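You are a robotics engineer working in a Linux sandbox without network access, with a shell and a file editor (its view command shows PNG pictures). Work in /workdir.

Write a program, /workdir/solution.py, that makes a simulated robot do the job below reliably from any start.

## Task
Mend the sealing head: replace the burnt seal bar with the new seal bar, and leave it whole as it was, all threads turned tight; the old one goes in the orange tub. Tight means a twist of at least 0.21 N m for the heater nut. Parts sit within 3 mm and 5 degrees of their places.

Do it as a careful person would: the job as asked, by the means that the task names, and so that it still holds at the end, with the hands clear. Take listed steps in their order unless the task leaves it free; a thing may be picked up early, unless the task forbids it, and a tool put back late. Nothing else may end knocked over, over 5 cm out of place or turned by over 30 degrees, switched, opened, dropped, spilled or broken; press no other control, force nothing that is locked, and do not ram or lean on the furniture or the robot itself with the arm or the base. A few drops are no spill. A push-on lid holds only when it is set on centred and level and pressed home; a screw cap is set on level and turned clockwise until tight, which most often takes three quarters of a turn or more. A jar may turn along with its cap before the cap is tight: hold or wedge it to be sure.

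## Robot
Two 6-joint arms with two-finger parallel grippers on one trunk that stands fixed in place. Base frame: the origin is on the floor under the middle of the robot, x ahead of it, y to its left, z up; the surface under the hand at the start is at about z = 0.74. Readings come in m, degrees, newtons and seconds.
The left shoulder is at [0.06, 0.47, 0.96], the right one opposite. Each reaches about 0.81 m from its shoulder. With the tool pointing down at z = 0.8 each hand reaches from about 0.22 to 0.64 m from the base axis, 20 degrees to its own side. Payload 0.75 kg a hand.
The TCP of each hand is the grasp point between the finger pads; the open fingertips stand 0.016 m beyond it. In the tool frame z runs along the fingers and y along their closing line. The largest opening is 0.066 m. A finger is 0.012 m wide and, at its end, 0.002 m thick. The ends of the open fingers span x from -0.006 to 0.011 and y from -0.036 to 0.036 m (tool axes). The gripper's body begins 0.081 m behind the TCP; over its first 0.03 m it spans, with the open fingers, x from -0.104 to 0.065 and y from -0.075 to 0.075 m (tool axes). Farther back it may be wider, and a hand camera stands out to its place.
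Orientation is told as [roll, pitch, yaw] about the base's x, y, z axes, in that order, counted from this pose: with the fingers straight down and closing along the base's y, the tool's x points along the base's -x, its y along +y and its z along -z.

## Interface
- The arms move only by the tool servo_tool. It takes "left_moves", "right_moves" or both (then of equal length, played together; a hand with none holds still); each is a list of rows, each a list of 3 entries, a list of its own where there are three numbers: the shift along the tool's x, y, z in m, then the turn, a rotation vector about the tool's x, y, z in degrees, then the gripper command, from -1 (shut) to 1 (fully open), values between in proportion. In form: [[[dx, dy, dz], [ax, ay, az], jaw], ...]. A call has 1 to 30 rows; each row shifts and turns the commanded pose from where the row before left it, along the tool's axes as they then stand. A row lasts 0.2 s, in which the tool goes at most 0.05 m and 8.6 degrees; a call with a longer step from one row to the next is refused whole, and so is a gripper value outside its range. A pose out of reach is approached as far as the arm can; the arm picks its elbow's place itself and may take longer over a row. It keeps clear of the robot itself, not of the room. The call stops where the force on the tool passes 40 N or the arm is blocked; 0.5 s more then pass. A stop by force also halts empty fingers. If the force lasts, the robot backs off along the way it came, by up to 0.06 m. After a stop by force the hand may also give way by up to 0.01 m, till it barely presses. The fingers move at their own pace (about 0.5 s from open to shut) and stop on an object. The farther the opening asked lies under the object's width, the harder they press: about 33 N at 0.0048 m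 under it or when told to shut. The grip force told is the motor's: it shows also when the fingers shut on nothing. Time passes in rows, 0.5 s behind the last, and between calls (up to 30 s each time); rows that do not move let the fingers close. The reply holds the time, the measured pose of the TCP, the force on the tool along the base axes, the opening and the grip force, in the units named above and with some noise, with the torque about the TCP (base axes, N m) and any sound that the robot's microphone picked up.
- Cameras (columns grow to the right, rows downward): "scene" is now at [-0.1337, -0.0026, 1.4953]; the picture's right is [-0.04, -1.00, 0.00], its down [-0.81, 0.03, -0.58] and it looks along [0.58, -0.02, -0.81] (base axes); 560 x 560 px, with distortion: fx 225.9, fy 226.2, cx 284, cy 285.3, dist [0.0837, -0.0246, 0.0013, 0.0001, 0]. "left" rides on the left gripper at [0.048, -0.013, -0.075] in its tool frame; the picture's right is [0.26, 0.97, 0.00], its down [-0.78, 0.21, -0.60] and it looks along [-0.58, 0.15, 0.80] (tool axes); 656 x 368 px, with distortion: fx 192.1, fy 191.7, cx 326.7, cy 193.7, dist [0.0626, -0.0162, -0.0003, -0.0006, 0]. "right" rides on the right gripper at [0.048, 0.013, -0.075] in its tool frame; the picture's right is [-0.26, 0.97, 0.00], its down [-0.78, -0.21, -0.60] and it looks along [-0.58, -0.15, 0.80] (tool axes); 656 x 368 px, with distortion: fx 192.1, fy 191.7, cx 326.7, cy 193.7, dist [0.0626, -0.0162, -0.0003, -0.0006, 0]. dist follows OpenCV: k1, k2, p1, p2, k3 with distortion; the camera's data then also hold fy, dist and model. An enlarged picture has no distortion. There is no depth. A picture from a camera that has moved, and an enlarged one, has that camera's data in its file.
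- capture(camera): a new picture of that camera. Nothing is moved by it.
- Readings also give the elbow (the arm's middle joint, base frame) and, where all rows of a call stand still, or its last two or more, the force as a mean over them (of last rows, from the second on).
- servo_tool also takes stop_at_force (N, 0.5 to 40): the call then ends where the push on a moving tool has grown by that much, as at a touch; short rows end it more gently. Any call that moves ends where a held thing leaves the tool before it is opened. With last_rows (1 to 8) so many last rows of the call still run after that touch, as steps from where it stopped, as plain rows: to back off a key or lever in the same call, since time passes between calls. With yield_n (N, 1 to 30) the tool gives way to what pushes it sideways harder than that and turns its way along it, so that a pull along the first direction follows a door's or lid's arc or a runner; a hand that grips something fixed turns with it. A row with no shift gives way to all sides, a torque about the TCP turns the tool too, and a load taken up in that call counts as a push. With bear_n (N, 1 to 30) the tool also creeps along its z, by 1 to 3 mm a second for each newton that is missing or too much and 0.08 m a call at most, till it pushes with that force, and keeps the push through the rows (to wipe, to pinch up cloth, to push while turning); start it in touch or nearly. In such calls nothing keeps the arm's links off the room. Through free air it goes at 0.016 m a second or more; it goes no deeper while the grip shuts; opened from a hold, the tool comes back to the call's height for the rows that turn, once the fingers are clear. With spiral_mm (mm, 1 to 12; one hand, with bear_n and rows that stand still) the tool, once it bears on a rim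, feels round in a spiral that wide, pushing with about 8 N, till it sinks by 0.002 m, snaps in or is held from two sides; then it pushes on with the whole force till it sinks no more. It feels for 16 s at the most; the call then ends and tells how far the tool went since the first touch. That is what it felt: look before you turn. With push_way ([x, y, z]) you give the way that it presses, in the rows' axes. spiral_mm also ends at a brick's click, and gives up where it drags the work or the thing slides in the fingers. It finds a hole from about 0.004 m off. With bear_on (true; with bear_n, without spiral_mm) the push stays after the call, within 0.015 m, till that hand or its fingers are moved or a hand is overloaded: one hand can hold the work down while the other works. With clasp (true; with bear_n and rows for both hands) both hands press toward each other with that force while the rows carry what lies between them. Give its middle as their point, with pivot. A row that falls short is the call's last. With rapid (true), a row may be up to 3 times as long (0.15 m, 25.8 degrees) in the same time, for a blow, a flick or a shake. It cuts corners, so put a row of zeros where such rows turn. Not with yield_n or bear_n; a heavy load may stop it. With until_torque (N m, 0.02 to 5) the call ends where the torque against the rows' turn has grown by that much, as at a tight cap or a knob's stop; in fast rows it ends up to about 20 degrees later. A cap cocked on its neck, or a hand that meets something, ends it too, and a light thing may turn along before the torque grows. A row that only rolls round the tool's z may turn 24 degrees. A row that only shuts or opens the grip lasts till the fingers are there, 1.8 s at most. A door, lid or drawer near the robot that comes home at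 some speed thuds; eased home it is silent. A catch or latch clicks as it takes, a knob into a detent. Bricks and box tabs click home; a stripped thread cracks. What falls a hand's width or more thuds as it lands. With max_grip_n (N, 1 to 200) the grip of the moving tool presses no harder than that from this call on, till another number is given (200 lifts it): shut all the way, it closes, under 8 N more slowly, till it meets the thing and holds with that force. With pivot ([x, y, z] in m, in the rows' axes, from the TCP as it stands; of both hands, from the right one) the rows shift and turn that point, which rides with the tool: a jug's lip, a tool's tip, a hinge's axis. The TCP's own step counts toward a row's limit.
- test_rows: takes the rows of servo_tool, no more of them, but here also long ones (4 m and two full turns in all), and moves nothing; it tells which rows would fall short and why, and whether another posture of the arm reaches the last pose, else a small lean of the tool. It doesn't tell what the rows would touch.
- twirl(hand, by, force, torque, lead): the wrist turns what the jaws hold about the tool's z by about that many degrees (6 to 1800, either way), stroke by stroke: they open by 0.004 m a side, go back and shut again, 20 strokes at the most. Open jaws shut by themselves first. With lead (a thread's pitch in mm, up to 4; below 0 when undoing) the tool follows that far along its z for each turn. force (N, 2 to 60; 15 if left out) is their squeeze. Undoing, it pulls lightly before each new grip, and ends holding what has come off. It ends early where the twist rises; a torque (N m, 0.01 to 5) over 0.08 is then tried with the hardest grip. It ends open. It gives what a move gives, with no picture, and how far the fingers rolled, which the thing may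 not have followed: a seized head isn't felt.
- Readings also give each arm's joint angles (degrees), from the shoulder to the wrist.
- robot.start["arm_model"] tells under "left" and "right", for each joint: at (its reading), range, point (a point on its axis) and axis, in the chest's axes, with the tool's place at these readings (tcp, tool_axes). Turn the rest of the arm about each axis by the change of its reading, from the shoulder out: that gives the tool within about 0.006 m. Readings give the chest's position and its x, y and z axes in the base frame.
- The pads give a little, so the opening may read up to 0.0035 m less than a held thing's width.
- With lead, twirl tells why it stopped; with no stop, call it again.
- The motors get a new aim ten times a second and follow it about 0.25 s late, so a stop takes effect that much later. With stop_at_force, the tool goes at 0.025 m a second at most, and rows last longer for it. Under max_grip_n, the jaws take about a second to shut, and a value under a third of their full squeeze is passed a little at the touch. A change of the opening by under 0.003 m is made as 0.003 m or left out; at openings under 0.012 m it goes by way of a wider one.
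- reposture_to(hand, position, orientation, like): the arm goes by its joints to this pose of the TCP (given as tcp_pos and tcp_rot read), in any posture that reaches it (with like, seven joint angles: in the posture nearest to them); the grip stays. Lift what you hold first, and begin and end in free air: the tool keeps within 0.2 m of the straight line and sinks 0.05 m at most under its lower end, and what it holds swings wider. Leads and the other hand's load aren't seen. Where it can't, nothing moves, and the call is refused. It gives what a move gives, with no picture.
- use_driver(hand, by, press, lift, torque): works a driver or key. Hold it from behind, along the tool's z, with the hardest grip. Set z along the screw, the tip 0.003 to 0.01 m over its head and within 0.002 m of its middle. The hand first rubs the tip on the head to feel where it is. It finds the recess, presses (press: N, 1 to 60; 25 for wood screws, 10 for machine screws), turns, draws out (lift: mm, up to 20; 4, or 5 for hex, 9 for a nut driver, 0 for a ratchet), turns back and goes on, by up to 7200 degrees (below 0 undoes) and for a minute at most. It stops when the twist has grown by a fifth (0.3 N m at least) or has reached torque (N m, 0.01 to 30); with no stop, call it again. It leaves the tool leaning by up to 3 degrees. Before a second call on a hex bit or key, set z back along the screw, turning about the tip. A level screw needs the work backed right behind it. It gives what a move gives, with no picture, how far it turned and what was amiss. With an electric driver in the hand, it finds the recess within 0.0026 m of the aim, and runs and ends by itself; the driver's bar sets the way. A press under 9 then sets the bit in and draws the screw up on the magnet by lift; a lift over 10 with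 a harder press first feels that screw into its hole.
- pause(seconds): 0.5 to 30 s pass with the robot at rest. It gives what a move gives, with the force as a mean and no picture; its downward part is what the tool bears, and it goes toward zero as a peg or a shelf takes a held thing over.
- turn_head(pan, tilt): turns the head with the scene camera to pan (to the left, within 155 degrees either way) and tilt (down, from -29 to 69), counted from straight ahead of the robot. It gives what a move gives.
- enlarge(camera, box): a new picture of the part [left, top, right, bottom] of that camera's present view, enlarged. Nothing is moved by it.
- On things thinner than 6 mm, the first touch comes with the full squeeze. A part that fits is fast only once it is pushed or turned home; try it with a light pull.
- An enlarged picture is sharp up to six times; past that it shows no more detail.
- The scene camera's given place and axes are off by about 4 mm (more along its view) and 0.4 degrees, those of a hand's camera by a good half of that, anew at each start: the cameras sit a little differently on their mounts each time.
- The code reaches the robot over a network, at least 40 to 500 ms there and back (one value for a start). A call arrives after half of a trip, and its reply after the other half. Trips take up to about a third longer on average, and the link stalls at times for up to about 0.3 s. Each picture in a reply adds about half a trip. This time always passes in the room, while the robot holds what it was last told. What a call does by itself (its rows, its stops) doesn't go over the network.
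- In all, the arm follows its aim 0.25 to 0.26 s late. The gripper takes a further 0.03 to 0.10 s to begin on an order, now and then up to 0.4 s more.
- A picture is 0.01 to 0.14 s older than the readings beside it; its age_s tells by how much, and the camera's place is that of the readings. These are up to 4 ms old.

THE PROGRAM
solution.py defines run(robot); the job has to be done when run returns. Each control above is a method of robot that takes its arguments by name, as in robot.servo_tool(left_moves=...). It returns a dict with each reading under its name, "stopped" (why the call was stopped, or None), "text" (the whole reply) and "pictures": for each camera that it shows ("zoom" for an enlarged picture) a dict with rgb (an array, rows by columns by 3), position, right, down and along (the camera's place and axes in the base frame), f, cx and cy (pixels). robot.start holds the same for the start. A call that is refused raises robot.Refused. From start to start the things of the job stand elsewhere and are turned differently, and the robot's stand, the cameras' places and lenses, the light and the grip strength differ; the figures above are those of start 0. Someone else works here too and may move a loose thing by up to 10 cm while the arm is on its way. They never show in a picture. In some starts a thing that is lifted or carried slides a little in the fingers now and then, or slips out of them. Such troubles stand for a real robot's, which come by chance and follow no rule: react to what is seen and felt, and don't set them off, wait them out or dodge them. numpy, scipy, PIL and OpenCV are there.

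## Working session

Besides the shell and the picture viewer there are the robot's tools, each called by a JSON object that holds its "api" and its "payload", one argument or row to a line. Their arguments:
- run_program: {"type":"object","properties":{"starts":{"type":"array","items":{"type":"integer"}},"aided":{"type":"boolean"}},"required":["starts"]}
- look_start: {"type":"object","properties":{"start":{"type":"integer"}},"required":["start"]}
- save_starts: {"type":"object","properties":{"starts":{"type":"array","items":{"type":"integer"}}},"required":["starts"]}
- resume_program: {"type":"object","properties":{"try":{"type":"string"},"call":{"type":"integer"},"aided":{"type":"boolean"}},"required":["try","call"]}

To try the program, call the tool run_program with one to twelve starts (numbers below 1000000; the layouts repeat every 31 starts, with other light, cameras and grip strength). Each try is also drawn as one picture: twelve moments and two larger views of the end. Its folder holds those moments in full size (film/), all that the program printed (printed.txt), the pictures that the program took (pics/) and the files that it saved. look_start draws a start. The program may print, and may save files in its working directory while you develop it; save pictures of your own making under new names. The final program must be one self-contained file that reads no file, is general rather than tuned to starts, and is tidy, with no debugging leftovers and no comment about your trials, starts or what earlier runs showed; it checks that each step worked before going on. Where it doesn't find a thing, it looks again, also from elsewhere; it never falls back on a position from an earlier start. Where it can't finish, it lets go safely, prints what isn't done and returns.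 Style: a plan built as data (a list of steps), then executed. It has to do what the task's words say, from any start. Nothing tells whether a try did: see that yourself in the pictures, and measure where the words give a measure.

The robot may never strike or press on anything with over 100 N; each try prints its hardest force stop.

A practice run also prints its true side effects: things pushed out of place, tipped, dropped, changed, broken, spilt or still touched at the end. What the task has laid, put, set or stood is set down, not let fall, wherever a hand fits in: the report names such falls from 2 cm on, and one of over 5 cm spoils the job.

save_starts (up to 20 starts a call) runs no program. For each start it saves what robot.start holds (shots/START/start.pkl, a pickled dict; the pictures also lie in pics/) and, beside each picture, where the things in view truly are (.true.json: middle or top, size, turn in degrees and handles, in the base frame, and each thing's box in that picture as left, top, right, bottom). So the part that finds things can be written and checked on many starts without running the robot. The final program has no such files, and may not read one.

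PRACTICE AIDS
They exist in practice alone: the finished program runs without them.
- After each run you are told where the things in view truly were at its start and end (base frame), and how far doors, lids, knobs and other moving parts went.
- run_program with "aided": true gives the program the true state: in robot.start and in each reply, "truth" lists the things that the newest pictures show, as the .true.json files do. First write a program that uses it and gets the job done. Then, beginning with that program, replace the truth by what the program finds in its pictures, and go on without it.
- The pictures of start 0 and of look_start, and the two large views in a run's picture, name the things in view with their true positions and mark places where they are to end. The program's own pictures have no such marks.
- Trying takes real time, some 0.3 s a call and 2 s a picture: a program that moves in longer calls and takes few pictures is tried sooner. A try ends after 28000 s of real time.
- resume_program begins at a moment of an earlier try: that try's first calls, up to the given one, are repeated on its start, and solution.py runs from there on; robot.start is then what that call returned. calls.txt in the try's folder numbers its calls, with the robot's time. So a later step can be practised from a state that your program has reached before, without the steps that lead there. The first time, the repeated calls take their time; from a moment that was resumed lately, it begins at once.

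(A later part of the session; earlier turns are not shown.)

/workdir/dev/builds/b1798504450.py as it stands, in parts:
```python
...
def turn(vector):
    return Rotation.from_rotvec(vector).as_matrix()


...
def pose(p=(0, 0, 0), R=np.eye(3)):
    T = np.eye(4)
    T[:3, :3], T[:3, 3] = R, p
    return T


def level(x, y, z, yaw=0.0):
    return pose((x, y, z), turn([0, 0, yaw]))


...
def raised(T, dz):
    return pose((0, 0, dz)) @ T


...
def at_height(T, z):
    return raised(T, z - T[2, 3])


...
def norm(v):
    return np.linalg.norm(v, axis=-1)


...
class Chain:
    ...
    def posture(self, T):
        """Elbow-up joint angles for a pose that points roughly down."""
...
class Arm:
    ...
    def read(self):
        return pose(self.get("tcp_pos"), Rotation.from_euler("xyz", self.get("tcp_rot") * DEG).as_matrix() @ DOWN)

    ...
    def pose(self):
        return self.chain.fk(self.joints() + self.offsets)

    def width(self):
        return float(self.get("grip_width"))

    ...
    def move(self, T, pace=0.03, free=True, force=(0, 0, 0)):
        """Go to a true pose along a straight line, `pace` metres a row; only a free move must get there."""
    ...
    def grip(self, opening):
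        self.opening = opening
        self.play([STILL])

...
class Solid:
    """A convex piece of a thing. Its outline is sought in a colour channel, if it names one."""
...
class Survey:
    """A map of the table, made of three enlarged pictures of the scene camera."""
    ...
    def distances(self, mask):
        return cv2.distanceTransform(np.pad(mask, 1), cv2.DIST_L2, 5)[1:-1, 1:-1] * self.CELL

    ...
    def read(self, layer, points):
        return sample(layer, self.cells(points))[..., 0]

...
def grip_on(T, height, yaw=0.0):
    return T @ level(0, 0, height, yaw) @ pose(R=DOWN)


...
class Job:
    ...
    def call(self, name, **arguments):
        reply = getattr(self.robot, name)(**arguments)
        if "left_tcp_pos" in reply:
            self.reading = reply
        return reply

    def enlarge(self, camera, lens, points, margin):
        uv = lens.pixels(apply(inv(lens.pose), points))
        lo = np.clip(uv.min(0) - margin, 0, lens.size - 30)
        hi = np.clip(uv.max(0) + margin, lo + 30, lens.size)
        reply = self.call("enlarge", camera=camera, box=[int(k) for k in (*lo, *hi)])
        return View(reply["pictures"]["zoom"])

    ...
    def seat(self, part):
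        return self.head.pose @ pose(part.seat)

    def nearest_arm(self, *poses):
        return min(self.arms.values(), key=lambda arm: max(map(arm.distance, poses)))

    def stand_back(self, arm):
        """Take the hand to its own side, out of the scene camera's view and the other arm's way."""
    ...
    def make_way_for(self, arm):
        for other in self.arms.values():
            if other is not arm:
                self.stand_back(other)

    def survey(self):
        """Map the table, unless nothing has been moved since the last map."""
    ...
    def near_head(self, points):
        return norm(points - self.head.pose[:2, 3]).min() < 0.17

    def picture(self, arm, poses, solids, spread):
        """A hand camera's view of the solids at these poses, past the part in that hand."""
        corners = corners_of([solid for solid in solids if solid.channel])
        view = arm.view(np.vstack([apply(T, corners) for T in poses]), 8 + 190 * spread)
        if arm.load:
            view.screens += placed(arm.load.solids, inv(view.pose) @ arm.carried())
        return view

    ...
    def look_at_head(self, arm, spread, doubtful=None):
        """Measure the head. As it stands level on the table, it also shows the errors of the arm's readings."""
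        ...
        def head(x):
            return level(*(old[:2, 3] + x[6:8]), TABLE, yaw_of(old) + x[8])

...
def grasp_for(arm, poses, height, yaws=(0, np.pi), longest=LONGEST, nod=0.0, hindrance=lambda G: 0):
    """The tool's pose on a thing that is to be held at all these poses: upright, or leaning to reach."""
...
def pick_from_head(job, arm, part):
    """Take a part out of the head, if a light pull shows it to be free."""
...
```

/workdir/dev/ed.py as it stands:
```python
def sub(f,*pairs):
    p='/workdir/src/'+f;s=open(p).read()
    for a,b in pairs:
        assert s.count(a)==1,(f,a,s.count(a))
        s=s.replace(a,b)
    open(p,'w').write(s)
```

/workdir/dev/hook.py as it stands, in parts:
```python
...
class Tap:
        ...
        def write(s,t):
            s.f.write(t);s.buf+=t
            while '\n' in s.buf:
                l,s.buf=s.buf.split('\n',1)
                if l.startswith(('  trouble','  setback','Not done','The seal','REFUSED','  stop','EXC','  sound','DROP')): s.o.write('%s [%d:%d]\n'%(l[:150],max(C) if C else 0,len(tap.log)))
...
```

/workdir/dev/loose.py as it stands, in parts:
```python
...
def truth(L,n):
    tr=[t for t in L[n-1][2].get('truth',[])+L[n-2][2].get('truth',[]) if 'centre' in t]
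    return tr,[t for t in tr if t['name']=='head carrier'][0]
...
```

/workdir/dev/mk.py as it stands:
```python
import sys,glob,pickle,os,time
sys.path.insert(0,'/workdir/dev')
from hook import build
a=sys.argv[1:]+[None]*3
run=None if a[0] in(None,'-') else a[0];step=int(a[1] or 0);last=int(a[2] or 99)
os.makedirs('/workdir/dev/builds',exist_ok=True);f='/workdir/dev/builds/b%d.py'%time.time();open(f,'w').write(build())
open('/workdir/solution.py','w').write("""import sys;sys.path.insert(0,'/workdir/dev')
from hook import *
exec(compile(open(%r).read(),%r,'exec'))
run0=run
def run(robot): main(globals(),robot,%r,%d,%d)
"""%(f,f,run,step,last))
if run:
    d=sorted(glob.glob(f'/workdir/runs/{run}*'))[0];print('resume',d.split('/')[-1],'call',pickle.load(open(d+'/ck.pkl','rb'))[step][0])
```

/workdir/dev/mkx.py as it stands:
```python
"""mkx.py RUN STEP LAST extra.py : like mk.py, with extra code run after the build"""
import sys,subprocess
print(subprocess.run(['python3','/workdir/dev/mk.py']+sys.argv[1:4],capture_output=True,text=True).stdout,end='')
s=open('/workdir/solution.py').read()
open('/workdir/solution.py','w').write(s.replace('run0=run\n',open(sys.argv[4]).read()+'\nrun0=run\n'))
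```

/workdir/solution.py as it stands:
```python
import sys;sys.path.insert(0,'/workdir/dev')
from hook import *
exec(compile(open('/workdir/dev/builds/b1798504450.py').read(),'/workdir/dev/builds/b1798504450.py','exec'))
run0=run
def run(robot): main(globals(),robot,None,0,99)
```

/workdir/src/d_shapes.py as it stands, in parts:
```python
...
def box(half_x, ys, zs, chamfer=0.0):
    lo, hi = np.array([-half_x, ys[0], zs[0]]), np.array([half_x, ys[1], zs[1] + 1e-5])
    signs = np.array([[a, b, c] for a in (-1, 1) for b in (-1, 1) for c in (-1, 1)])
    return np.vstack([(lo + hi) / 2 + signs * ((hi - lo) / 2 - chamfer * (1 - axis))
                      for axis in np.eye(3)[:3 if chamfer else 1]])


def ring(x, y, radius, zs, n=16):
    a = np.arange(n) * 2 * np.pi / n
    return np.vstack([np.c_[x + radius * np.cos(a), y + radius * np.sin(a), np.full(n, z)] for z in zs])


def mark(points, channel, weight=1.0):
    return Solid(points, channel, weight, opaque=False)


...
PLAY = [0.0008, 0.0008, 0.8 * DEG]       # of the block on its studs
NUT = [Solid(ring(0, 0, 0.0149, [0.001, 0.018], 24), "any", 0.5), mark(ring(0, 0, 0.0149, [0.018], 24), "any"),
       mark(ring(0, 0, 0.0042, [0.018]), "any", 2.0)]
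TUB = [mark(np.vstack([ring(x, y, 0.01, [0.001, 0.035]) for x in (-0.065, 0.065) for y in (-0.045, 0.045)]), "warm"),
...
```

View /workdir/dev/a.png

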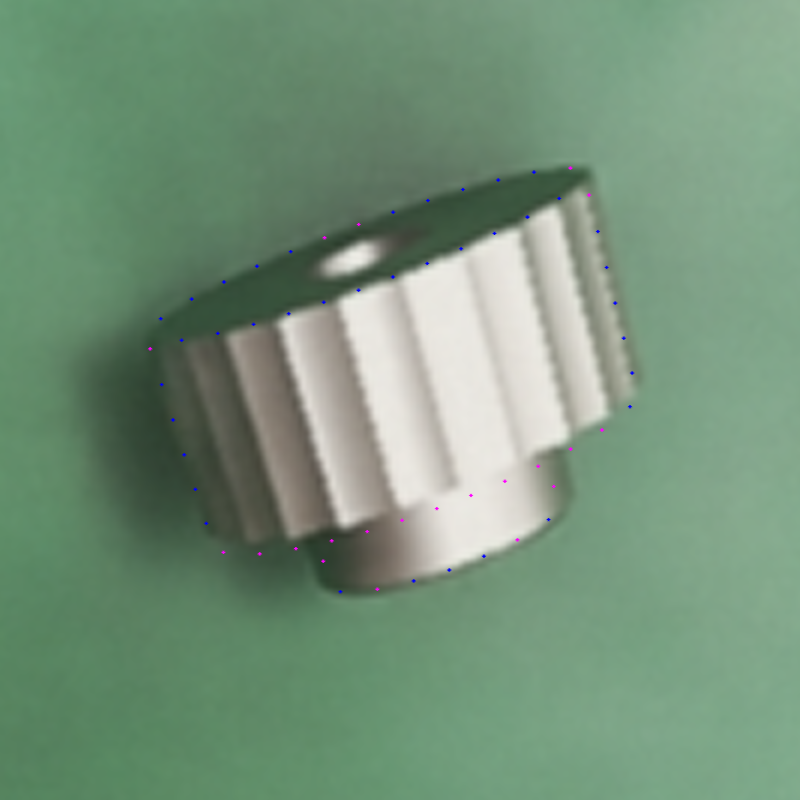

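```bash
cd /workdir/dev; python3 - <<'EOF'
from ed import sub
sub('d_shapes.py',('''NUT = [Solid(ring(0, 0, 0.0149, [0.001, 0.018], 24), "any", 0.5), mark(ring(0, 0, 0.0149, [0.018], 24), "any"),
       mark(ring(0, 0, 0.0042, [0.018]), "any", 2.0)]''','''NUT = [Solid(ring(0, 0, 0.0149, [0.006, 0.018], 24), "any", 0.5), mark(ring(0, 0, 0.0149, [0.018], 24), "any"),
       Solid(ring(0, 0, 0.0087, [0, 0.006]), "any"), *[mark(ring(0, 0, 0.0042, [z]), "any", 2.0) for z in (0, 0.018)]]'''))
EOF
cat rise2.py; python3 rise2.py 2>&1 | tail -8
cat > x_col.py <<'EOF'
SAMPLES=[]
def raw(v): return dict(rgb=v.rgb,pose=v.pose,f=v.f,centre=v.centre,screens=[s.points for s in v.screens])
def scene(job):
    for arm in job.arms.values(): job.stand_back(arm)
    return [raw(job.enlarge("scene",job.lens,box(0.29,(y-0.2,y+0.2),(TABLE,TABLE+0.05))+[0.46,0,0],4)) for y in Survey.STRIPS]
def true_of(job,part):
    ts=job.robot.truth[NAMES[part.name]]
    if part.thread:
        other=job.things['right nut' if part.name=='left nut' else 'left nut']
        ref=job.seat(other)[:3,3] if other.fitted else other.last
        ts=[t for t in ts if norm(np.array(t['centre'])-ref)>.028]
    return ts[0] if ts else None
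def delta(job): return np.r_[job.head.pose[:2,3]-job.robot.truth['head carrier'][0]['centre'][:2],0]
def crude(job,part):
    for k in range(3):
        t=true_of(job,part)
        if t is None or t['centre'][2]<.7: return None
        c=np.array(t['centre'])+delta(job)*(1 if k!=1 else .3)
        T=level(c[0],c[1],c[2]-part.height/2,t['yaw']*DEG+(np.pi/2 if part.thread and k==1 else 0));arm=job.nearest_arm(T)
        job.make_way_for(arm);G=grasp_for(arm,[T],part.grip+.001)
        arm.opening=.055
        try:
            arm.move(raised(T@G,max(.05,TABLE+.125-T[2,3]-part.grip)));arm.move(T@G,.01,free=False);arm.grip(0)
            arm.move(at_height(arm.pose(),TABLE+.125),.02)
        except Trouble: arm.opening=.055;job.stand_back(arm);continue
        if arm.width()>.012: return arm
def collect(job,part,kinds):
    rng=np.random.default_rng(int(abs(job.head.pose[0,3])*1e7)+len(SAMPLES))
    if job.chart is None or not hasattr(job,'xchart'): job.survey();job.xchart=job.chart
    for kind in kinds:
        before=scene(job);t0=true_of(job,part);was=part.fitted
        try:
            if part.fitted:
                arm=job.nearest_arm(job.seat(part));job.xarm=arm;pick_from_head(job,arm,part)
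            else: arm=crude(job,part)
            if arm is None: print('DROP no pick',part.name);break
            if kind=='table':
                ch=job.xchart;P=ch.points;reach=norm(P[...,:2]-arm.chain.shoulder[:2])
                ok=(ch.room>max(.06,part.length+.02))&(reach>.33)&(reach<.52)&(norm(P[...,:2]-job.head.pose[:2,3])>.16)&(ch.distances(ch.top)>.11)
                for o in job.things.values():
                    if o is not part and hasattr(o,'last'): ok&=norm(P[...,:2]-o.last[:2])>o.length+part.length+.03
                if not ok.any(): ok=(ch.room>.04)&(reach<.55)
                x,y,_=P[ok][rng.integers(ok.sum())];b=np.arctan2(y-arm.chain.shoulder[1],x-arm.chain.shoulder[0])
                T=grip_on(level(x,y,TABLE,b+rng.uniform(-1.6,1.6)),.075)
                arm.move(at_height(T,TABLE+.125));arm.move(T@pose(R=turn([rng.choice([-1,1])*rng.uniform(.1,.85),rng.uniform(-.6,.4),0])))
            else:
                sx=np.sign((inv(job.head.pose)@pose(arm.chain.shoulder))[0,3])
                T=grip_on(job.head.pose@level(sx*rng.uniform(.0,.095),rng.uniform(-.05,.05),0,rng.uniform(-.6,.6)),.117)
                T=min((T,T@level(0,0,0,np.pi)),key=lambda T:abs(arm.chain.posture(T)[5]));arm.move(T)
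        except Trouble as e: print('  trouble',e);arm=arm or job.xarm
        arm.grip(.055);arm.load=None;part.fitted=False;part.rise=0;part.pose=part.before=None
        job.call('pause',seconds=1.5)
        after=scene(job);t=true_of(job,part)
        print('DROP',part.name,kind,t and ([round(c*1000) for c in t['centre']],t['yaw'],t['tilt']))
        if t is None or t['centre'][2]<.7: part.last=np.zeros(3);break
        part.last=np.array(t['centre']);c=part.last+delta(job)+np.r_[rng.normal(0,.005,2),0]
        spot=level(c[0],c[1],TABLE);arm=job.nearest_arm(spot);job.make_way_for(arm);arm.opening=.066
        b=np.arctan2(c[1]-arm.chain.shoulder[1],c[0]-arm.chain.shoulder[0]);views=[]
        try:
            for k,(a,h,dx) in enumerate([(90,.135,-.02),(90,.12,.06),(0,.12,.06),(-90,.12,.06),(-90,max(.115*job.near_head(c[:2]),.06),0)]):
                arm.move(grip_on(spot@level(0,0,0,b+a*DEG),h)@pose((dx,0,0)),.045)
                if k==1 and job.near_head(c[:2]):
                    with suppress(Trouble): job.look_at_head(arm,WIDE)
                views.append(dict(raw(job.picture(arm,[level(c[0],c[1],c[2]-.01,y) for y in(0,1.57)],part.solids,WIDE)),head=job.head.pose,delta=delta(job)))
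        except Trouble as e: print('  trouble',e)
        SAMPLES.append(dict(name=part.name,kind=kind,before=before,after=after,views=views,t0=t0,t=true_of(job,part),was=was,head=job.head.pose,tub=job.tub.pose,delta=delta(job),
            fitted=[n for n,o in job.things.items() if o.fitted],truth=dict(job.robot.truth)))
        pickle.dump(SAMPLES,open('samples.pkl','wb'))
    job.charted=False
def col(*kinds): return lambda job,part:collect(job,part,kinds)
PLAN[4:]=[('c',col('table','head','table','table','head','table'),'left nut'),('c',col('table','table','table'),'new bar'),PLAN[5],
  ('c',col('head','table','table','head','table','table'),'right nut'),('c',col('head','table','table'),'heater block'),('c',col('head','table'),'burnt bar'),('c',col('head','head','table'),'new bar')]
EOF
cd ..; python3 dev/mkx.py - 0 99 dev/x_col.py
```

```text
from loose import *
import random
def tool(L,n,v): return v['cam']@inv(View(L[n-1][2]['pictures']['zoom']).pose)
out=[]
for run in sys.argv[2:]:
    L,V=load(run);N=sorted(V);C=pickle.load(open(sorted(glob.glob(f'/workdir/runs/{run}*'))[0]+'/ck.pkl','rb'))
    c=[n for n in N if V[n]['tag'].startswith('seat') and 'nut' in V[n]['tag'] and n-1 in V and V[n-1]['tag']=='see head']
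    for n in c[::int(sys.argv[1])]:
        e,s=V[n-1],V[n];v=view_of(L,V,n-1);S=split(v,e)
        w=view_of(L,V,n);w.screens=placed([Solid(*x) for x in s['solids'][3:]],inv(w.pose)@s['T'])
        X=tool(L,n,s)@inv(tool(L,n-1,e))
        tr,h=truth(L,n);b=min([t for t in tr if t['name']=='heater nut'],key=lambda t:norm(np.array(t['centre'])-s['T'][:3,3]))
        true=(b['centre'][2]-.809)*1000;r=[];sc=[]
        for H,hs in((e['R'],e['sc']),search(v,e['T'],S,SL,WIDE,SMALL_TWISTS),search(v,e['T'],S,SL+PLAY,WIDE,SMALL_TWISTS)):
            H=X@H;seat=min((H@pose((x,0,.06)) for x in(-STUD_X,STUD_X)),key=lambda T:norm(T[:3,3]-s['T'][:3,3]))
            rise=s['T'][2,3]-.8
            T,q=search(w,seat@pose((0,0,rise)),NUT,[.001,.001,.008,DEG,DEG,DEG],.08)
            r.append((inv(seat)@T)[:3,3]*1000-[0,0,true]);sc+=[hs,q]
        out.append(r);print(run[:3],run[9:],n,'true %.0f'%true,np.array(sc),*[x.round(1) for x in r],flush=True)
o=np.array(out);print(o.mean(0),o.std(0),np.abs(o).max(0),sep='\n')
  ret = ret.dtype.type(ret / rcount)
Traceback (most recent call last):
  File "/workdir/dev/rise2.py", line 20, in <module>
    o=np.array(out);print(o.mean(0),o.std(0),np.abs(o).max(0),sep='\n')
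                                             ~~~~~~~~~~~~~^^^
ValueError: zero-size array to reduction operation maximum which has no identity
```

```bash
cd /workdir/dev; timeout 500 python3 rise2.py 6 036_start2 036_start3 036_start28 2>&1 | tail -32
```

```text
036 3 168 true 3 [0.58 0.66 0.58 0.64 0.62 0.61] [0.4 0.  0.5] [ 0.4 -0.   0.6] [0.7 0.  0.7]
036 3 625 true 7 [0.77 0.68 0.78 0.7  0.77 0.72] [-0.5  0.1  2.3] [-0.5  0.   2.5] [-0.4 -0.1  2.2]
036 3 677 true 2 [0.73 0.61 0.7  0.64 0.73 0.62] [ 0.3 -0.2  0.8] [ 0.5 -0.2  0.7] [ 0.4 -0.1  0.8]
036 3 764 true 4 [0.67 0.75 0.68 0.77 0.67 0.78] [-0.8 -0.5 -0.2] [-0.8 -0.5 -0.2] [-0.8 -0.5 -0.1]
036 3 833 true 0 [0.73 0.68 0.71 0.79 0.75 0.73] [-0.6  0.5  0.8] [-0.6  0.4  0.7] [-0.5  0.3  0.7]
036 3 931 true 0 [0.78 0.6  0.75 0.63 0.79 0.64] [-0.3 -0.   1.1] [-0.2 -0.   1.4] [-0.2 -0.1  1.1]
036 28 41 true 0 [0.61 0.74 0.61 0.76 0.61 0.78] [-0.2  0.1  0.1] [-0.1  0.1  0.3] [-0.3 -0.   0.2]
036 28 90 true 6 [0.57 0.74 0.56 0.72 0.61 0.71] [-0.4  0.4  0.2] [-0.5  0.4  0.2] [-0.5  0.1  0.6]
036 28 170 true 3 [0.79 0.6  0.78 0.57 0.81 0.59] [-0.1  0.7  0.9] [-0.1  0.7  0.9] [-0.1  0.5  1. ]
036 28 423 true 7 [0.61 0.69 0.62 0.67 0.63 0.64] [ 0.5 -0.   1.2] [ 0.6 -0.   0.9] [ 0.4 -0.2  0.6]
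036 28 473 true 2 [0.73 0.52 0.7  0.56 0.78 0.51] [0.4 0.5 0.3] [0.4 0.5 0.4] [0.3 0.4 0.4]
036 28 553 true 4 [0.51 0.74 0.51 0.76 0.52 0.7 ] [0.4 0.  1.4] [0.4 0.  1.3] [0.3 0.  1.3]
036 28 622 true 0 [0.63 0.73 0.65 0.75 0.64 0.7 ] [-0.7 -0.2  0.8] [-0.7 -0.2  0.8] [-0.7 -0.3  0.7]
036 28 718 true 0 [0.68 0.55 0.68 0.57 0.68 0.55] [-0.3 -0.   1.4] [-0.3  0.1  1.5] [-0.2  0.   1.1]
036 28 778 true 2 [0.58 0.68 0.56 0.73 0.58 0.68] [-0.8 -0.4  0.3] [-0.8 -0.3  0.3] [-0.7 -0.2  0.3]
036 28 853 true 7 [0.53 0.76 0.57 0.73 0.62 0.66] [-0.8 -0.5  0.3] [-1.  -0.6  0.1] [-0.9 -0.4  0. ]
036 28 931 true 4 [0.85 0.59 0.85 0.6  0.83 0.6 ] [-0.3 -0.4  0.5] [-0.3 -0.4  0.5] [-0.3 -0.4  0.5]
036 28 1007 true 7 [0.84 0.67 0.82 0.66 0.83 0.64] [-0.4 -0.5  0.4] [-0.4 -0.5  0.4] [-0.3 -0.4  0.3]
036 28 1217 true 6 [0.7  0.5  0.7  0.53 0.69 0.52] [ 0.4 -0.2  1.6] [ 0.5 -0.2  1.6] [ 0.5 -0.2  1.5]
036 28 1301 true 7 [0.68 0.69 0.69 0.69 0.68 0.7 ] [ 0.5 -0.   1.2] [ 0.4 -0.   1.2] [0.4 0.2 1.1]
036 28 1355 true 2 [0.45 0.73 0.44 0.7  0.55 0.7 ] [ 0.9 -0.5  1.5] [ 0.7 -0.5  1.7] [ 0.5 -0.3  1.3]
036 28 1452 true 0 [0.69 0.61 0.67 0.62 0.7  0.64] [-0.  -0.5  1.6] [-0.1 -0.5  1.5] [-0.  -0.4  1.5]
036 28 1529 true 0 [0.69 0.77 0.68 0.76 0.71 0.76] [ 0.4 -0.4 -0.2] [ 0.4 -0.4 -0.2] [ 0.3 -0.3  0.2]
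[[-0.12  0.    0.93]
 [-0.12  0.    0.94]
 [-0.13 -0.02  0.91]]
[[0.47 0.43 0.72]
 [0.47 0.43 0.7 ]
 [0.44 0.36 0.66]]
[[0.95 0.92 2.8 ]
 [0.96 0.91 2.49]
 [0.95 0.72 2.83]]
```

{"api": "run_program", "payload": {
  "starts": [14,15,18,20,21,23,24,4],
  "aided": true
}}

```text
start 14: the program ran to its end; ended at 393 s after 190 calls; force stops 0; side effects: none; picture: runs/040_start14/film.png
truly, at the start (base frame, m): head carrier middle [0.437, -0.098, 0.778], turned -121.0 degrees; new seal bar middle [0.442, 0.158, 0.758], turned -51.0 degrees; heater block middle [0.437, -0.098, 0.795], turned -121.0 degrees; heater nut middle [0.465, -0.052, 0.809], turned -121.0 degrees; heater nut middle [0.41, -0.145, 0.809], turned -121.0 degrees; burnt seal bar middle [0.437, -0.098, 0.772], turned -121.0 degrees; orange tub top [0.393, -0.321, 0.743], turned -116.0 degrees; repair kit board middle [0.397, 0.284, 0.744], turned -91.0 degrees; orange tub middle [0.393, -0.321, 0.757], turned -116.0 degrees; leaflet middle [0.664, 0.003, 0.873], turned -86.0 degrees
truly, at the end (base frame, m): head carrier middle [0.348, -0.006, 0.778], turned -119.0 degrees; new seal bar middle [0.442, 0.158, 0.758], turned -51.0 degrees; heater block middle [0.348, -0.006, 0.795], turned -118.0 degrees; heater nut middle [0.361, 0.07, 0.777], turned 43.0 degrees; heater nut middle [0.322, -0.054, 0.809], turned -119.0 degrees; burnt seal bar middle [0.348, -0.006, 0.772], turned -119.0 degrees; orange tub top [0.393, -0.321, 0.743], turned -116.0 degrees; orange tub middle [0.393, -0.321, 0.757], turned -116.0 degrees; repair kit board middle [0.397, 0.284, 0.744], turned -91.0 degrees; leaflet middle [0.664, 0.003, 0.873], turned -86.0 degrees; air filter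 middle [0.66, 0.36, 0.747], turned 96.0 degrees
DROP left nut table ([330, 340, 763], 128.0, 90) [4:136]
DROP left nut head ([361, 70, 777], 43.0, 90) [4:163]
DROP no pick left nut [4:190]
EXC 3/copy.py", line 144, in deepcopy     y = copier(memo) TypeError: Tap.__getattr__.<locals>.f() takes 0 positional arguments but 1 was given  [4:190]
calls 190 real 462

start 15: the program ran to its end; ended at 441 s after 293 calls; force stops 1, the hardest at 50 N; side effects: none; picture: runs/040_start15/film.png
truly, at the start (base frame, m): head carrier middle [0.344, -0.022, 0.778], turned -90.0 degrees; new seal bar middle [0.332, 0.24, 0.758], turned 30.0 degrees; heater block middle [0.344, -0.022, 0.795], turned -90.0 degrees; heater nut middle [0.345, 0.032, 0.809], turned -90.0 degrees; heater nut middle [0.344, -0.076, 0.809], turned -90.0 degrees; burnt seal bar middle [0.344, -0.022, 0.772], turned -90.0 degrees; orange tub top [0.431, -0.289, 0.743], turned -56.0 degrees; orange tub middle [0.431, -0.289, 0.757], turned -56.0 degrees; repair kit board middle [0.429, 0.317, 0.744], turned -88.0 degrees
truly, at the end (base frame, m): head carrier middle [0.341, -0.005, 0.778], turned -92.0 degrees; new seal bar middle [0.332, 0.24, 0.758], turned 30.0 degrees; heater block middle [0.341, -0.004, 0.795], turned -92.0 degrees; heater nut middle [0.374, 0.366, 0.763], turned 120.0 degrees; heater nut middle [0.34, -0.059, 0.809], turned -92.0 degrees; burnt seal bar middle [0.341, -0.005, 0.772], turned -91.0 degrees; orange tub top [0.431, -0.289, 0.743], turned -56.0 degrees; repair kit board middle [0.429, 0.317, 0.744], turned -88.0 degrees; orange tub middle [0.431, -0.289, 0.757], turned -56.0 degrees; air filter middle [0.71, 0.41, 0.747],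 turned 96.0 degrees
DROP left nut table ([436, 343, 763], -3.0, 90) [4:135]
DROP left nut head ([361, 73, 777], -68.0, 90) [4:162]
  stop 180 stopped in row 9 (left hand): the force on the tool passed its limit at 50 N (the readings are from after the stop); the commanded pose is  [4:179]
DROP left nut table ([419, 362, 757], -143.0, 0) [4:196]
DROP left nut table ([468, 322, 757], 141.0, 0) [4:227]
DROP left nut head ([382, 76, 771], 81.0, 0) [4:254]
DROP left nut table ([374, 366, 763], 120.0, 90) [4:283]
EXC 3/copy.py", line 144, in deepcopy     y = copier(memo) TypeError: Tap.__getattr__.<locals>.f() takes 0 positional arguments but 1 was given  [4:293]
calls 293 real 545

start 18: the program ran to its end; ended at 496 s after 282 calls; force stops 1, the hardest at 48 N; side effects: none; picture: runs/040_start18/film.png
truly, at the start (base frame, m): head carrier middle [0.433, -0.076, 0.778], turned -122.0 degrees; new seal bar middle [0.308, 0.221, 0.758], turned -110.0 degrees; heater block middle [0.433, -0.076, 0.795], turned -122.0 degrees; heater nut middle [0.462, -0.03, 0.809], turned -122.0 degrees; heater nut middle [0.404, -0.122, 0.809], turned -122.0 degrees; burnt seal bar middle [0.433, -0.076, 0.772], turned -122.0 degrees; orange tub top [0.42, -0.324, 0.743], turned -62.0 degrees; orange tub middle [0.42, -0.324, 0.757], turned -62.0 degrees; repair kit board middle [0.43, 0.281, 0.744], turned -98.0 degrees; leaflet middle [0.742, -0.055, 0.873], turned -75.0 degrees
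truly, at the end (base frame, m): 
DROP left nut table ([435, 336, 757], 41.0, 0) [4:126]
DROP left nut head ([575, -151, 753], 49.0, 46) [4:153]
DROP left nut table ([450, -93, 755], -161.0, 90) [4:181]
DROP left nut table ([483, -448, 749], -81.0, 180) [4:210]
DROP left nut head ([275, -81, 755], -44.0, 90) [4:237]
  stop 255 stopped in row 11 (right hand): the force on the tool passed its limit at 48 N (the readings are from after the stop); the commanded pose i [4:254]
DROP left nut table ([365, -165, 808], -28.0, 83) [4:271]
EXC 3/copy.py", line 144, in deepcopy     y = copier(memo) TypeError: Tap.__getattr__.<locals>.f() takes 0 positional arguments but 1 was given  [4:282]
calls 282 real 569

start 20: the program ran to its end; ended at 361 s after 192 calls; force stops 0; side effects: none; picture: runs/040_start20/film.png
truly, at the start (base frame, m): head carrier middle [0.332, 0.098, 0.778], turned -113.0 degrees; new seal bar middle [0.338, 0.302, 0.758], turned -87.0 degrees; heater block middle [0.332, 0.098, 0.795], turned -113.0 degrees; heater nut middle [0.353, 0.148, 0.809], turned -113.0 degrees; heater nut middle [0.311, 0.048, 0.809], turned -113.0 degrees; burnt seal bar middle [0.332, 0.098, 0.772], turned -113.0 degrees; orange tub top [0.357, -0.216, 0.743], turned -90.0 degrees; orange tub middle [0.357, -0.216, 0.757], turned -90.0 degrees; repair kit board middle [0.372, 0.386, 0.744], turned -96.0 degrees; leaflet middle [0.67, 0.093, 0.873], turned -91.0 degrees; air filter middle [0.66, 0.46, 0.747], turned 96.0 degrees
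truly, at the end (base frame, m): head carrier middle [0.306, 0.028, 0.778], turned -114.0 degrees; new seal bar middle [0.338, 0.302, 0.758], turned -87.0 degrees; heater block middle [0.307, 0.027, 0.795], turned -114.0 degrees; heater nut middle [0.195, 0.158, 0.749], turned -121.0 degrees; heater nut middle [0.285, -0.021, 0.809], turned -114.0 degrees; burnt seal bar middle [0.306, 0.028, 0.772], turned -114.0 degrees; orange tub top [0.357, -0.216, 0.743], turned -90.0 degrees; repair kit board middle [0.372, 0.386, 0.744], turned -96.0 degrees; orange tub middle [0.357, -0.216, 0.757], turned -90.0 degrees
DROP left nut table ([404, 397, 757], -54.0, 180) [4:130]
DROP left nut head ([195, 158, 749], -121.0, 180) [4:157]
  trouble the left arm was stopped on its way [4:177]
DROP left nut table ([195, 158, 749], -121.0, 180) [4:182]
  trouble the left arm was stopped on its way [4:183]
  trouble: the left arm was stopped on its way [4:184]
  trouble the left arm was stopped on its way [4:192]
EXC                                           ^^^ UnboundLocalError: cannot access local variable 'arm' where it is not associated with a value  [4:192]
calls 192 real 443

start 21: the program ran to its end; ended at 268 s after 159 calls; force stops 0; side effects: none; picture: runs/040_start21/film.png
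truly, at the start (base frame, m): head carrier middle [0.378, -0.119, 0.778], turned -158.0 degrees; new seal bar middle [0.299, 0.241, 0.758], turned 43.0 degrees; heater block middle [0.378, -0.119, 0.795], turned -158.0 degrees; heater nut middle [0.428, -0.099, 0.809], turned -158.0 degrees; heater nut middle [0.328, -0.139, 0.809], turned -158.0 degrees; burnt seal bar middle [0.378, -0.119, 0.772], turned -158.0 degrees; orange tub top [0.442, -0.32, 0.743], turned -80.0 degrees; orange tub middle [0.442, -0.32, 0.757], turned -80.0 degrees; repair kit board middle [0.405, 0.295, 0.744], turned -92.0 degrees; leaflet middle [0.719, -0.042, 0.873], turned -98.0 degrees
truly, at the end (base frame, m): head carrier middle [0.304, -0.028, 0.778], turned -159.0 degrees; new seal bar middle [0.299, 0.241, 0.758], turned 43.0 degrees; heater block middle [0.304, -0.027, 0.795], turned -159.0 degrees; heater nut middle [0.188, 0.024, 0.055], turned -46.0 degrees; heater nut middle [0.253, -0.047, 0.809], turned -159.0 degrees; burnt seal bar middle [0.304, -0.028, 0.772], turned -159.0 degrees; orange tub top [0.442, -0.32, 0.743], turned -80.0 degrees; repair kit board middle [0.405, 0.295, 0.744], turned -92.0 degrees; orange tub middle [0.442, -0.32, 0.757], turned -80.0 degrees
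DROP left nut table ([455, -151, 753], -142.0, 46) [4:132]
  sound 153 ['heard:thud'] [4:152]
  sound 154 ['heard:thud'] [4:153]
DROP left nut head ([188, 24, 55], -46.0, 180) [4:159]
EXC 3/copy.py", line 144, in deepcopy     y = copier(memo) TypeError: Tap.__getattr__.<locals>.f() takes 0 positional arguments but 1 was given  [4:159]
calls 159 real 370

start 23: the program ran to its end; ended at 430 s after 266 calls; force stops 0; side effects: none; picture: runs/040_start23/film.png
truly, at the start (base frame, m): head carrier middle [0.431, -0.125, 0.778], turned -83.0 degrees; new seal bar middle [0.463, 0.203, 0.758], turned 10.0 degrees; heater block middle [0.431, -0.125, 0.795], turned -83.0 degrees; heater nut middle [0.425, -0.072, 0.809], turned -83.0 degrees; heater nut middle [0.437, -0.179, 0.809], turned -83.0 degrees; burnt seal bar middle [0.431, -0.125, 0.772], turned -83.0 degrees; orange tub top [0.475, -0.311, 0.743], turned -94.0 degrees; orange tub middle [0.475, -0.311, 0.757], turned -94.0 degrees; repair kit board middle [0.496, 0.299, 0.744], turned -96.0 degrees
truly, at the end (base frame, m): 
truly, parts that move: heat sealer arm turns from 0 (shut) to 22 (open) degrees: -0 at the start, -0 to -0 on the way, -0 at the end
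DROP left nut table ([506, 270, 757], -28.0, 0) [4:128]
DROP left nut head ([292, 240, 749], 85.0, 180) [4:155]
DROP left nut table ([494, 259, 757], -83.0, 0) [4:183]
DROP left nut table ([522, 334, 757], -33.0, 0) [4:211]
DROP left nut head ([325, 96, 841], -113.0, 2) [4:238]
DROP no pick left nut [4:266]
EXC 3/copy.py", line 144, in deepcopy     y = copier(memo) TypeError: Tap.__getattr__.<locals>.f() takes 0 positional arguments but 1 was given  [4:266]
calls 266 real 488

start 24: the program ran to its end; ended at 420 s after 273 calls; force stops 0; side effects: none; picture: runs/040_start24/film.png
truly, at the start (base frame, m): head carrier middle [0.362, -0.058, 0.778], turned -116.0 degrees; new seal bar middle [0.425, 0.205, 0.758], turned 20.0 degrees; heater block middle [0.362, -0.058, 0.795], turned -116.0 degrees; heater nut middle [0.386, -0.01, 0.809], turned -116.0 degrees; heater nut middle [0.338, -0.107, 0.809], turned -116.0 degrees; burnt seal bar middle [0.362, -0.058, 0.772], turned -116.0 degrees; orange tub top [0.36, -0.296, 0.743], turned -83.0 degrees; orange tub middle [0.36, -0.296, 0.757], turned -83.0 degrees; repair kit board middle [0.386, 0.275, 0.744], turned -101.0 degrees; leaflet middle [0.691, 0.004, 0.873], turned -92.0 degrees
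truly, at the end (base frame, m): head carrier middle [0.34, -0.003, 0.778], turned -116.0 degrees; new seal bar middle [0.425, 0.205, 0.758], turned 20.0 degrees; heater block middle [0.34, -0.002, 0.795], turned -116.0 degrees; heater nut middle [0.392, 0.355, 0.757], turned 48.0 degrees; heater nut middle [0.316, -0.052, 0.809], turned -116.0 degrees; burnt seal bar middle [0.34, -0.003, 0.772], turned -116.0 degrees; orange tub top [0.36, -0.296, 0.743], turned -83.0 degrees; repair kit board middle [0.386, 0.275, 0.744], turned -101.0 degrees; orange tub middle [0.36, -0.296, 0.757], turned -83.0 degrees; leaflet middle [0.691, 0.004, 0.873], turned -92.0 degrees; anti-static t-shirt middle [0.852, 0.422, 0.784], its own corners (two of the hem, then the upper outer ends) [[0.758, 0.414, 0.744], [0.863, 0.442, 0.742], [0.771, 0.293, 0.752], [0.782, 0.482, 0.741]], the middle of its top edge [0.962, 0.39, 0.745], 12% lying open
DROP left nut table ([366, 324, 757], 56.0, 0) [4:123]
DROP left nut head ([432, 35, 755], -114.0, 90) [4:150]
DROP left nut table ([448, 276, 757], 11.0, 0) [4:179]
DROP left nut table ([393, 345, 757], -12.0, 0) [4:207]
DROP left nut head ([352, 30, 816], -90.0, 24) [4:234]
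DROP left nut table ([451, 304, 757], 45.0, 0) [4:263]
EXC 3/copy.py", line 144, in deepcopy     y = copier(memo) TypeError: Tap.__getattr__.<locals>.f() takes 0 positional arguments but 1 was given  [4:273]
calls 273 real 518

start 4: the program ran to its end; ended at 229 s after 154 calls; force stops 0; side effects: w sealer nut0 on the floor; picture: runs/040_start4/film.png
truly, at the start (base frame, m): head carrier middle [0.375, 0.039, 0.778], turned -114.0 degrees; new seal bar middle [0.289, 0.31, 0.758], turned 39.0 degrees; heater block middle [0.375, 0.039, 0.795], turned -114.0 degrees; heater nut middle [0.396, 0.088, 0.809], turned -114.0 degrees; heater nut middle [0.353, -0.011, 0.809], turned -114.0 degrees; burnt seal bar middle [0.375, 0.039, 0.772], turned -114.0 degrees; orange tub top [0.395, -0.239, 0.743], turned -87.0 degrees; orange tub middle [0.395, -0.239, 0.757], turned -87.0 degrees; repair kit board middle [0.411, 0.384, 0.744], turned -87.0 degrees; leaflet middle [0.68, 0.047, 0.873], turned -95.0 degrees
truly, at the end (base frame, m): head carrier middle [0.341, -0.002, 0.778], turned -115.0 degrees; new seal bar middle [0.289, 0.31, 0.758], turned 39.0 degrees; heater block middle [0.342, -0.003, 0.795], turned -115.0 degrees; heater nut middle [-0.723, 0.912, 0.015], turned -12.0 degrees; heater nut middle [0.319, -0.051, 0.809], turned -115.0 degrees; burnt seal bar middle [0.341, -0.002, 0.772], turned -115.0 degrees; orange tub top [0.395, -0.239, 0.743], turned -87.0 degrees; repair kit board middle [0.411, 0.384, 0.744], turned -87.0 degrees; orange tub middle [0.395, -0.239, 0.757], turned -87.0 degrees
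DROP left nut table ([483, 352, 761], 123.0, 46) [4:127]
  sound 149 ['heard:thud'] [4:148]
DROP left nut head ([-723, 912, 15], -12.0, 90) [4:154]
EXC 3/copy.py", line 144, in deepcopy     y = copier(memo) TypeError: Tap.__getattr__.<locals>.f() takes 0 positional arguments but 1 was given  [4:154]
calls 154 real 323
```

```bash
cd /workdir; python3 - <<'EOF'
s=open('dev/x_col.py').read()
s=s.replace("job.xarm=arm;","").replace("arm=arm or job.xarm","arm=arm or job.nearest_arm(job.head.pose)").replace("was=part.fitted\n","was=part.fitted;arm=None\n")
s=s.replace("if job.chart is None or not hasattr(job,'xchart'): job.survey();job.xchart=job.chart","if not XC: job.survey();XC.append(job.chart)").replace("job.xchart","XC[0]").replace("SAMPLES=[]","SAMPLES=[];XC=[]")
s=s.replace("        arm.grip(.055);arm.load=None","        at=arm.pose()[:3,3];arm.grip(.055);arm.load=None").replace("print('DROP',part.name,kind,","print('DROP',part.name,kind,(at*1000).round(),").replace("dict(name=part.name,","dict(at=at,name=part.name,")
s=s[:s.index("PLAN[4:]")]+"""def safe(f):
    def g(job,part):
        try: f(job,part)
        except Trouble as e:
            print('  trouble',e)
            for arm in job.arms.values(): arm.load=None;arm.grip(.06)
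    return g
PLAN[4:]=[('c',safe(col('table')),'left nut'),('c',safe(col('table','table','table')),'new bar'),PLAN[5],
  ('c',safe(col('table','table')),'right nut'),('c',safe(col('head','head','table','table')),'heater block'),('c',safe(col('head','table')),'burnt bar'),('c',safe(col('head','head','head','table')),'new bar')]
"""
open('dev/x_col.py','w').write(s)
EOF
python3 dev/mkx.py - 0 99 dev/x_col.py
```

```text
(no output)
```

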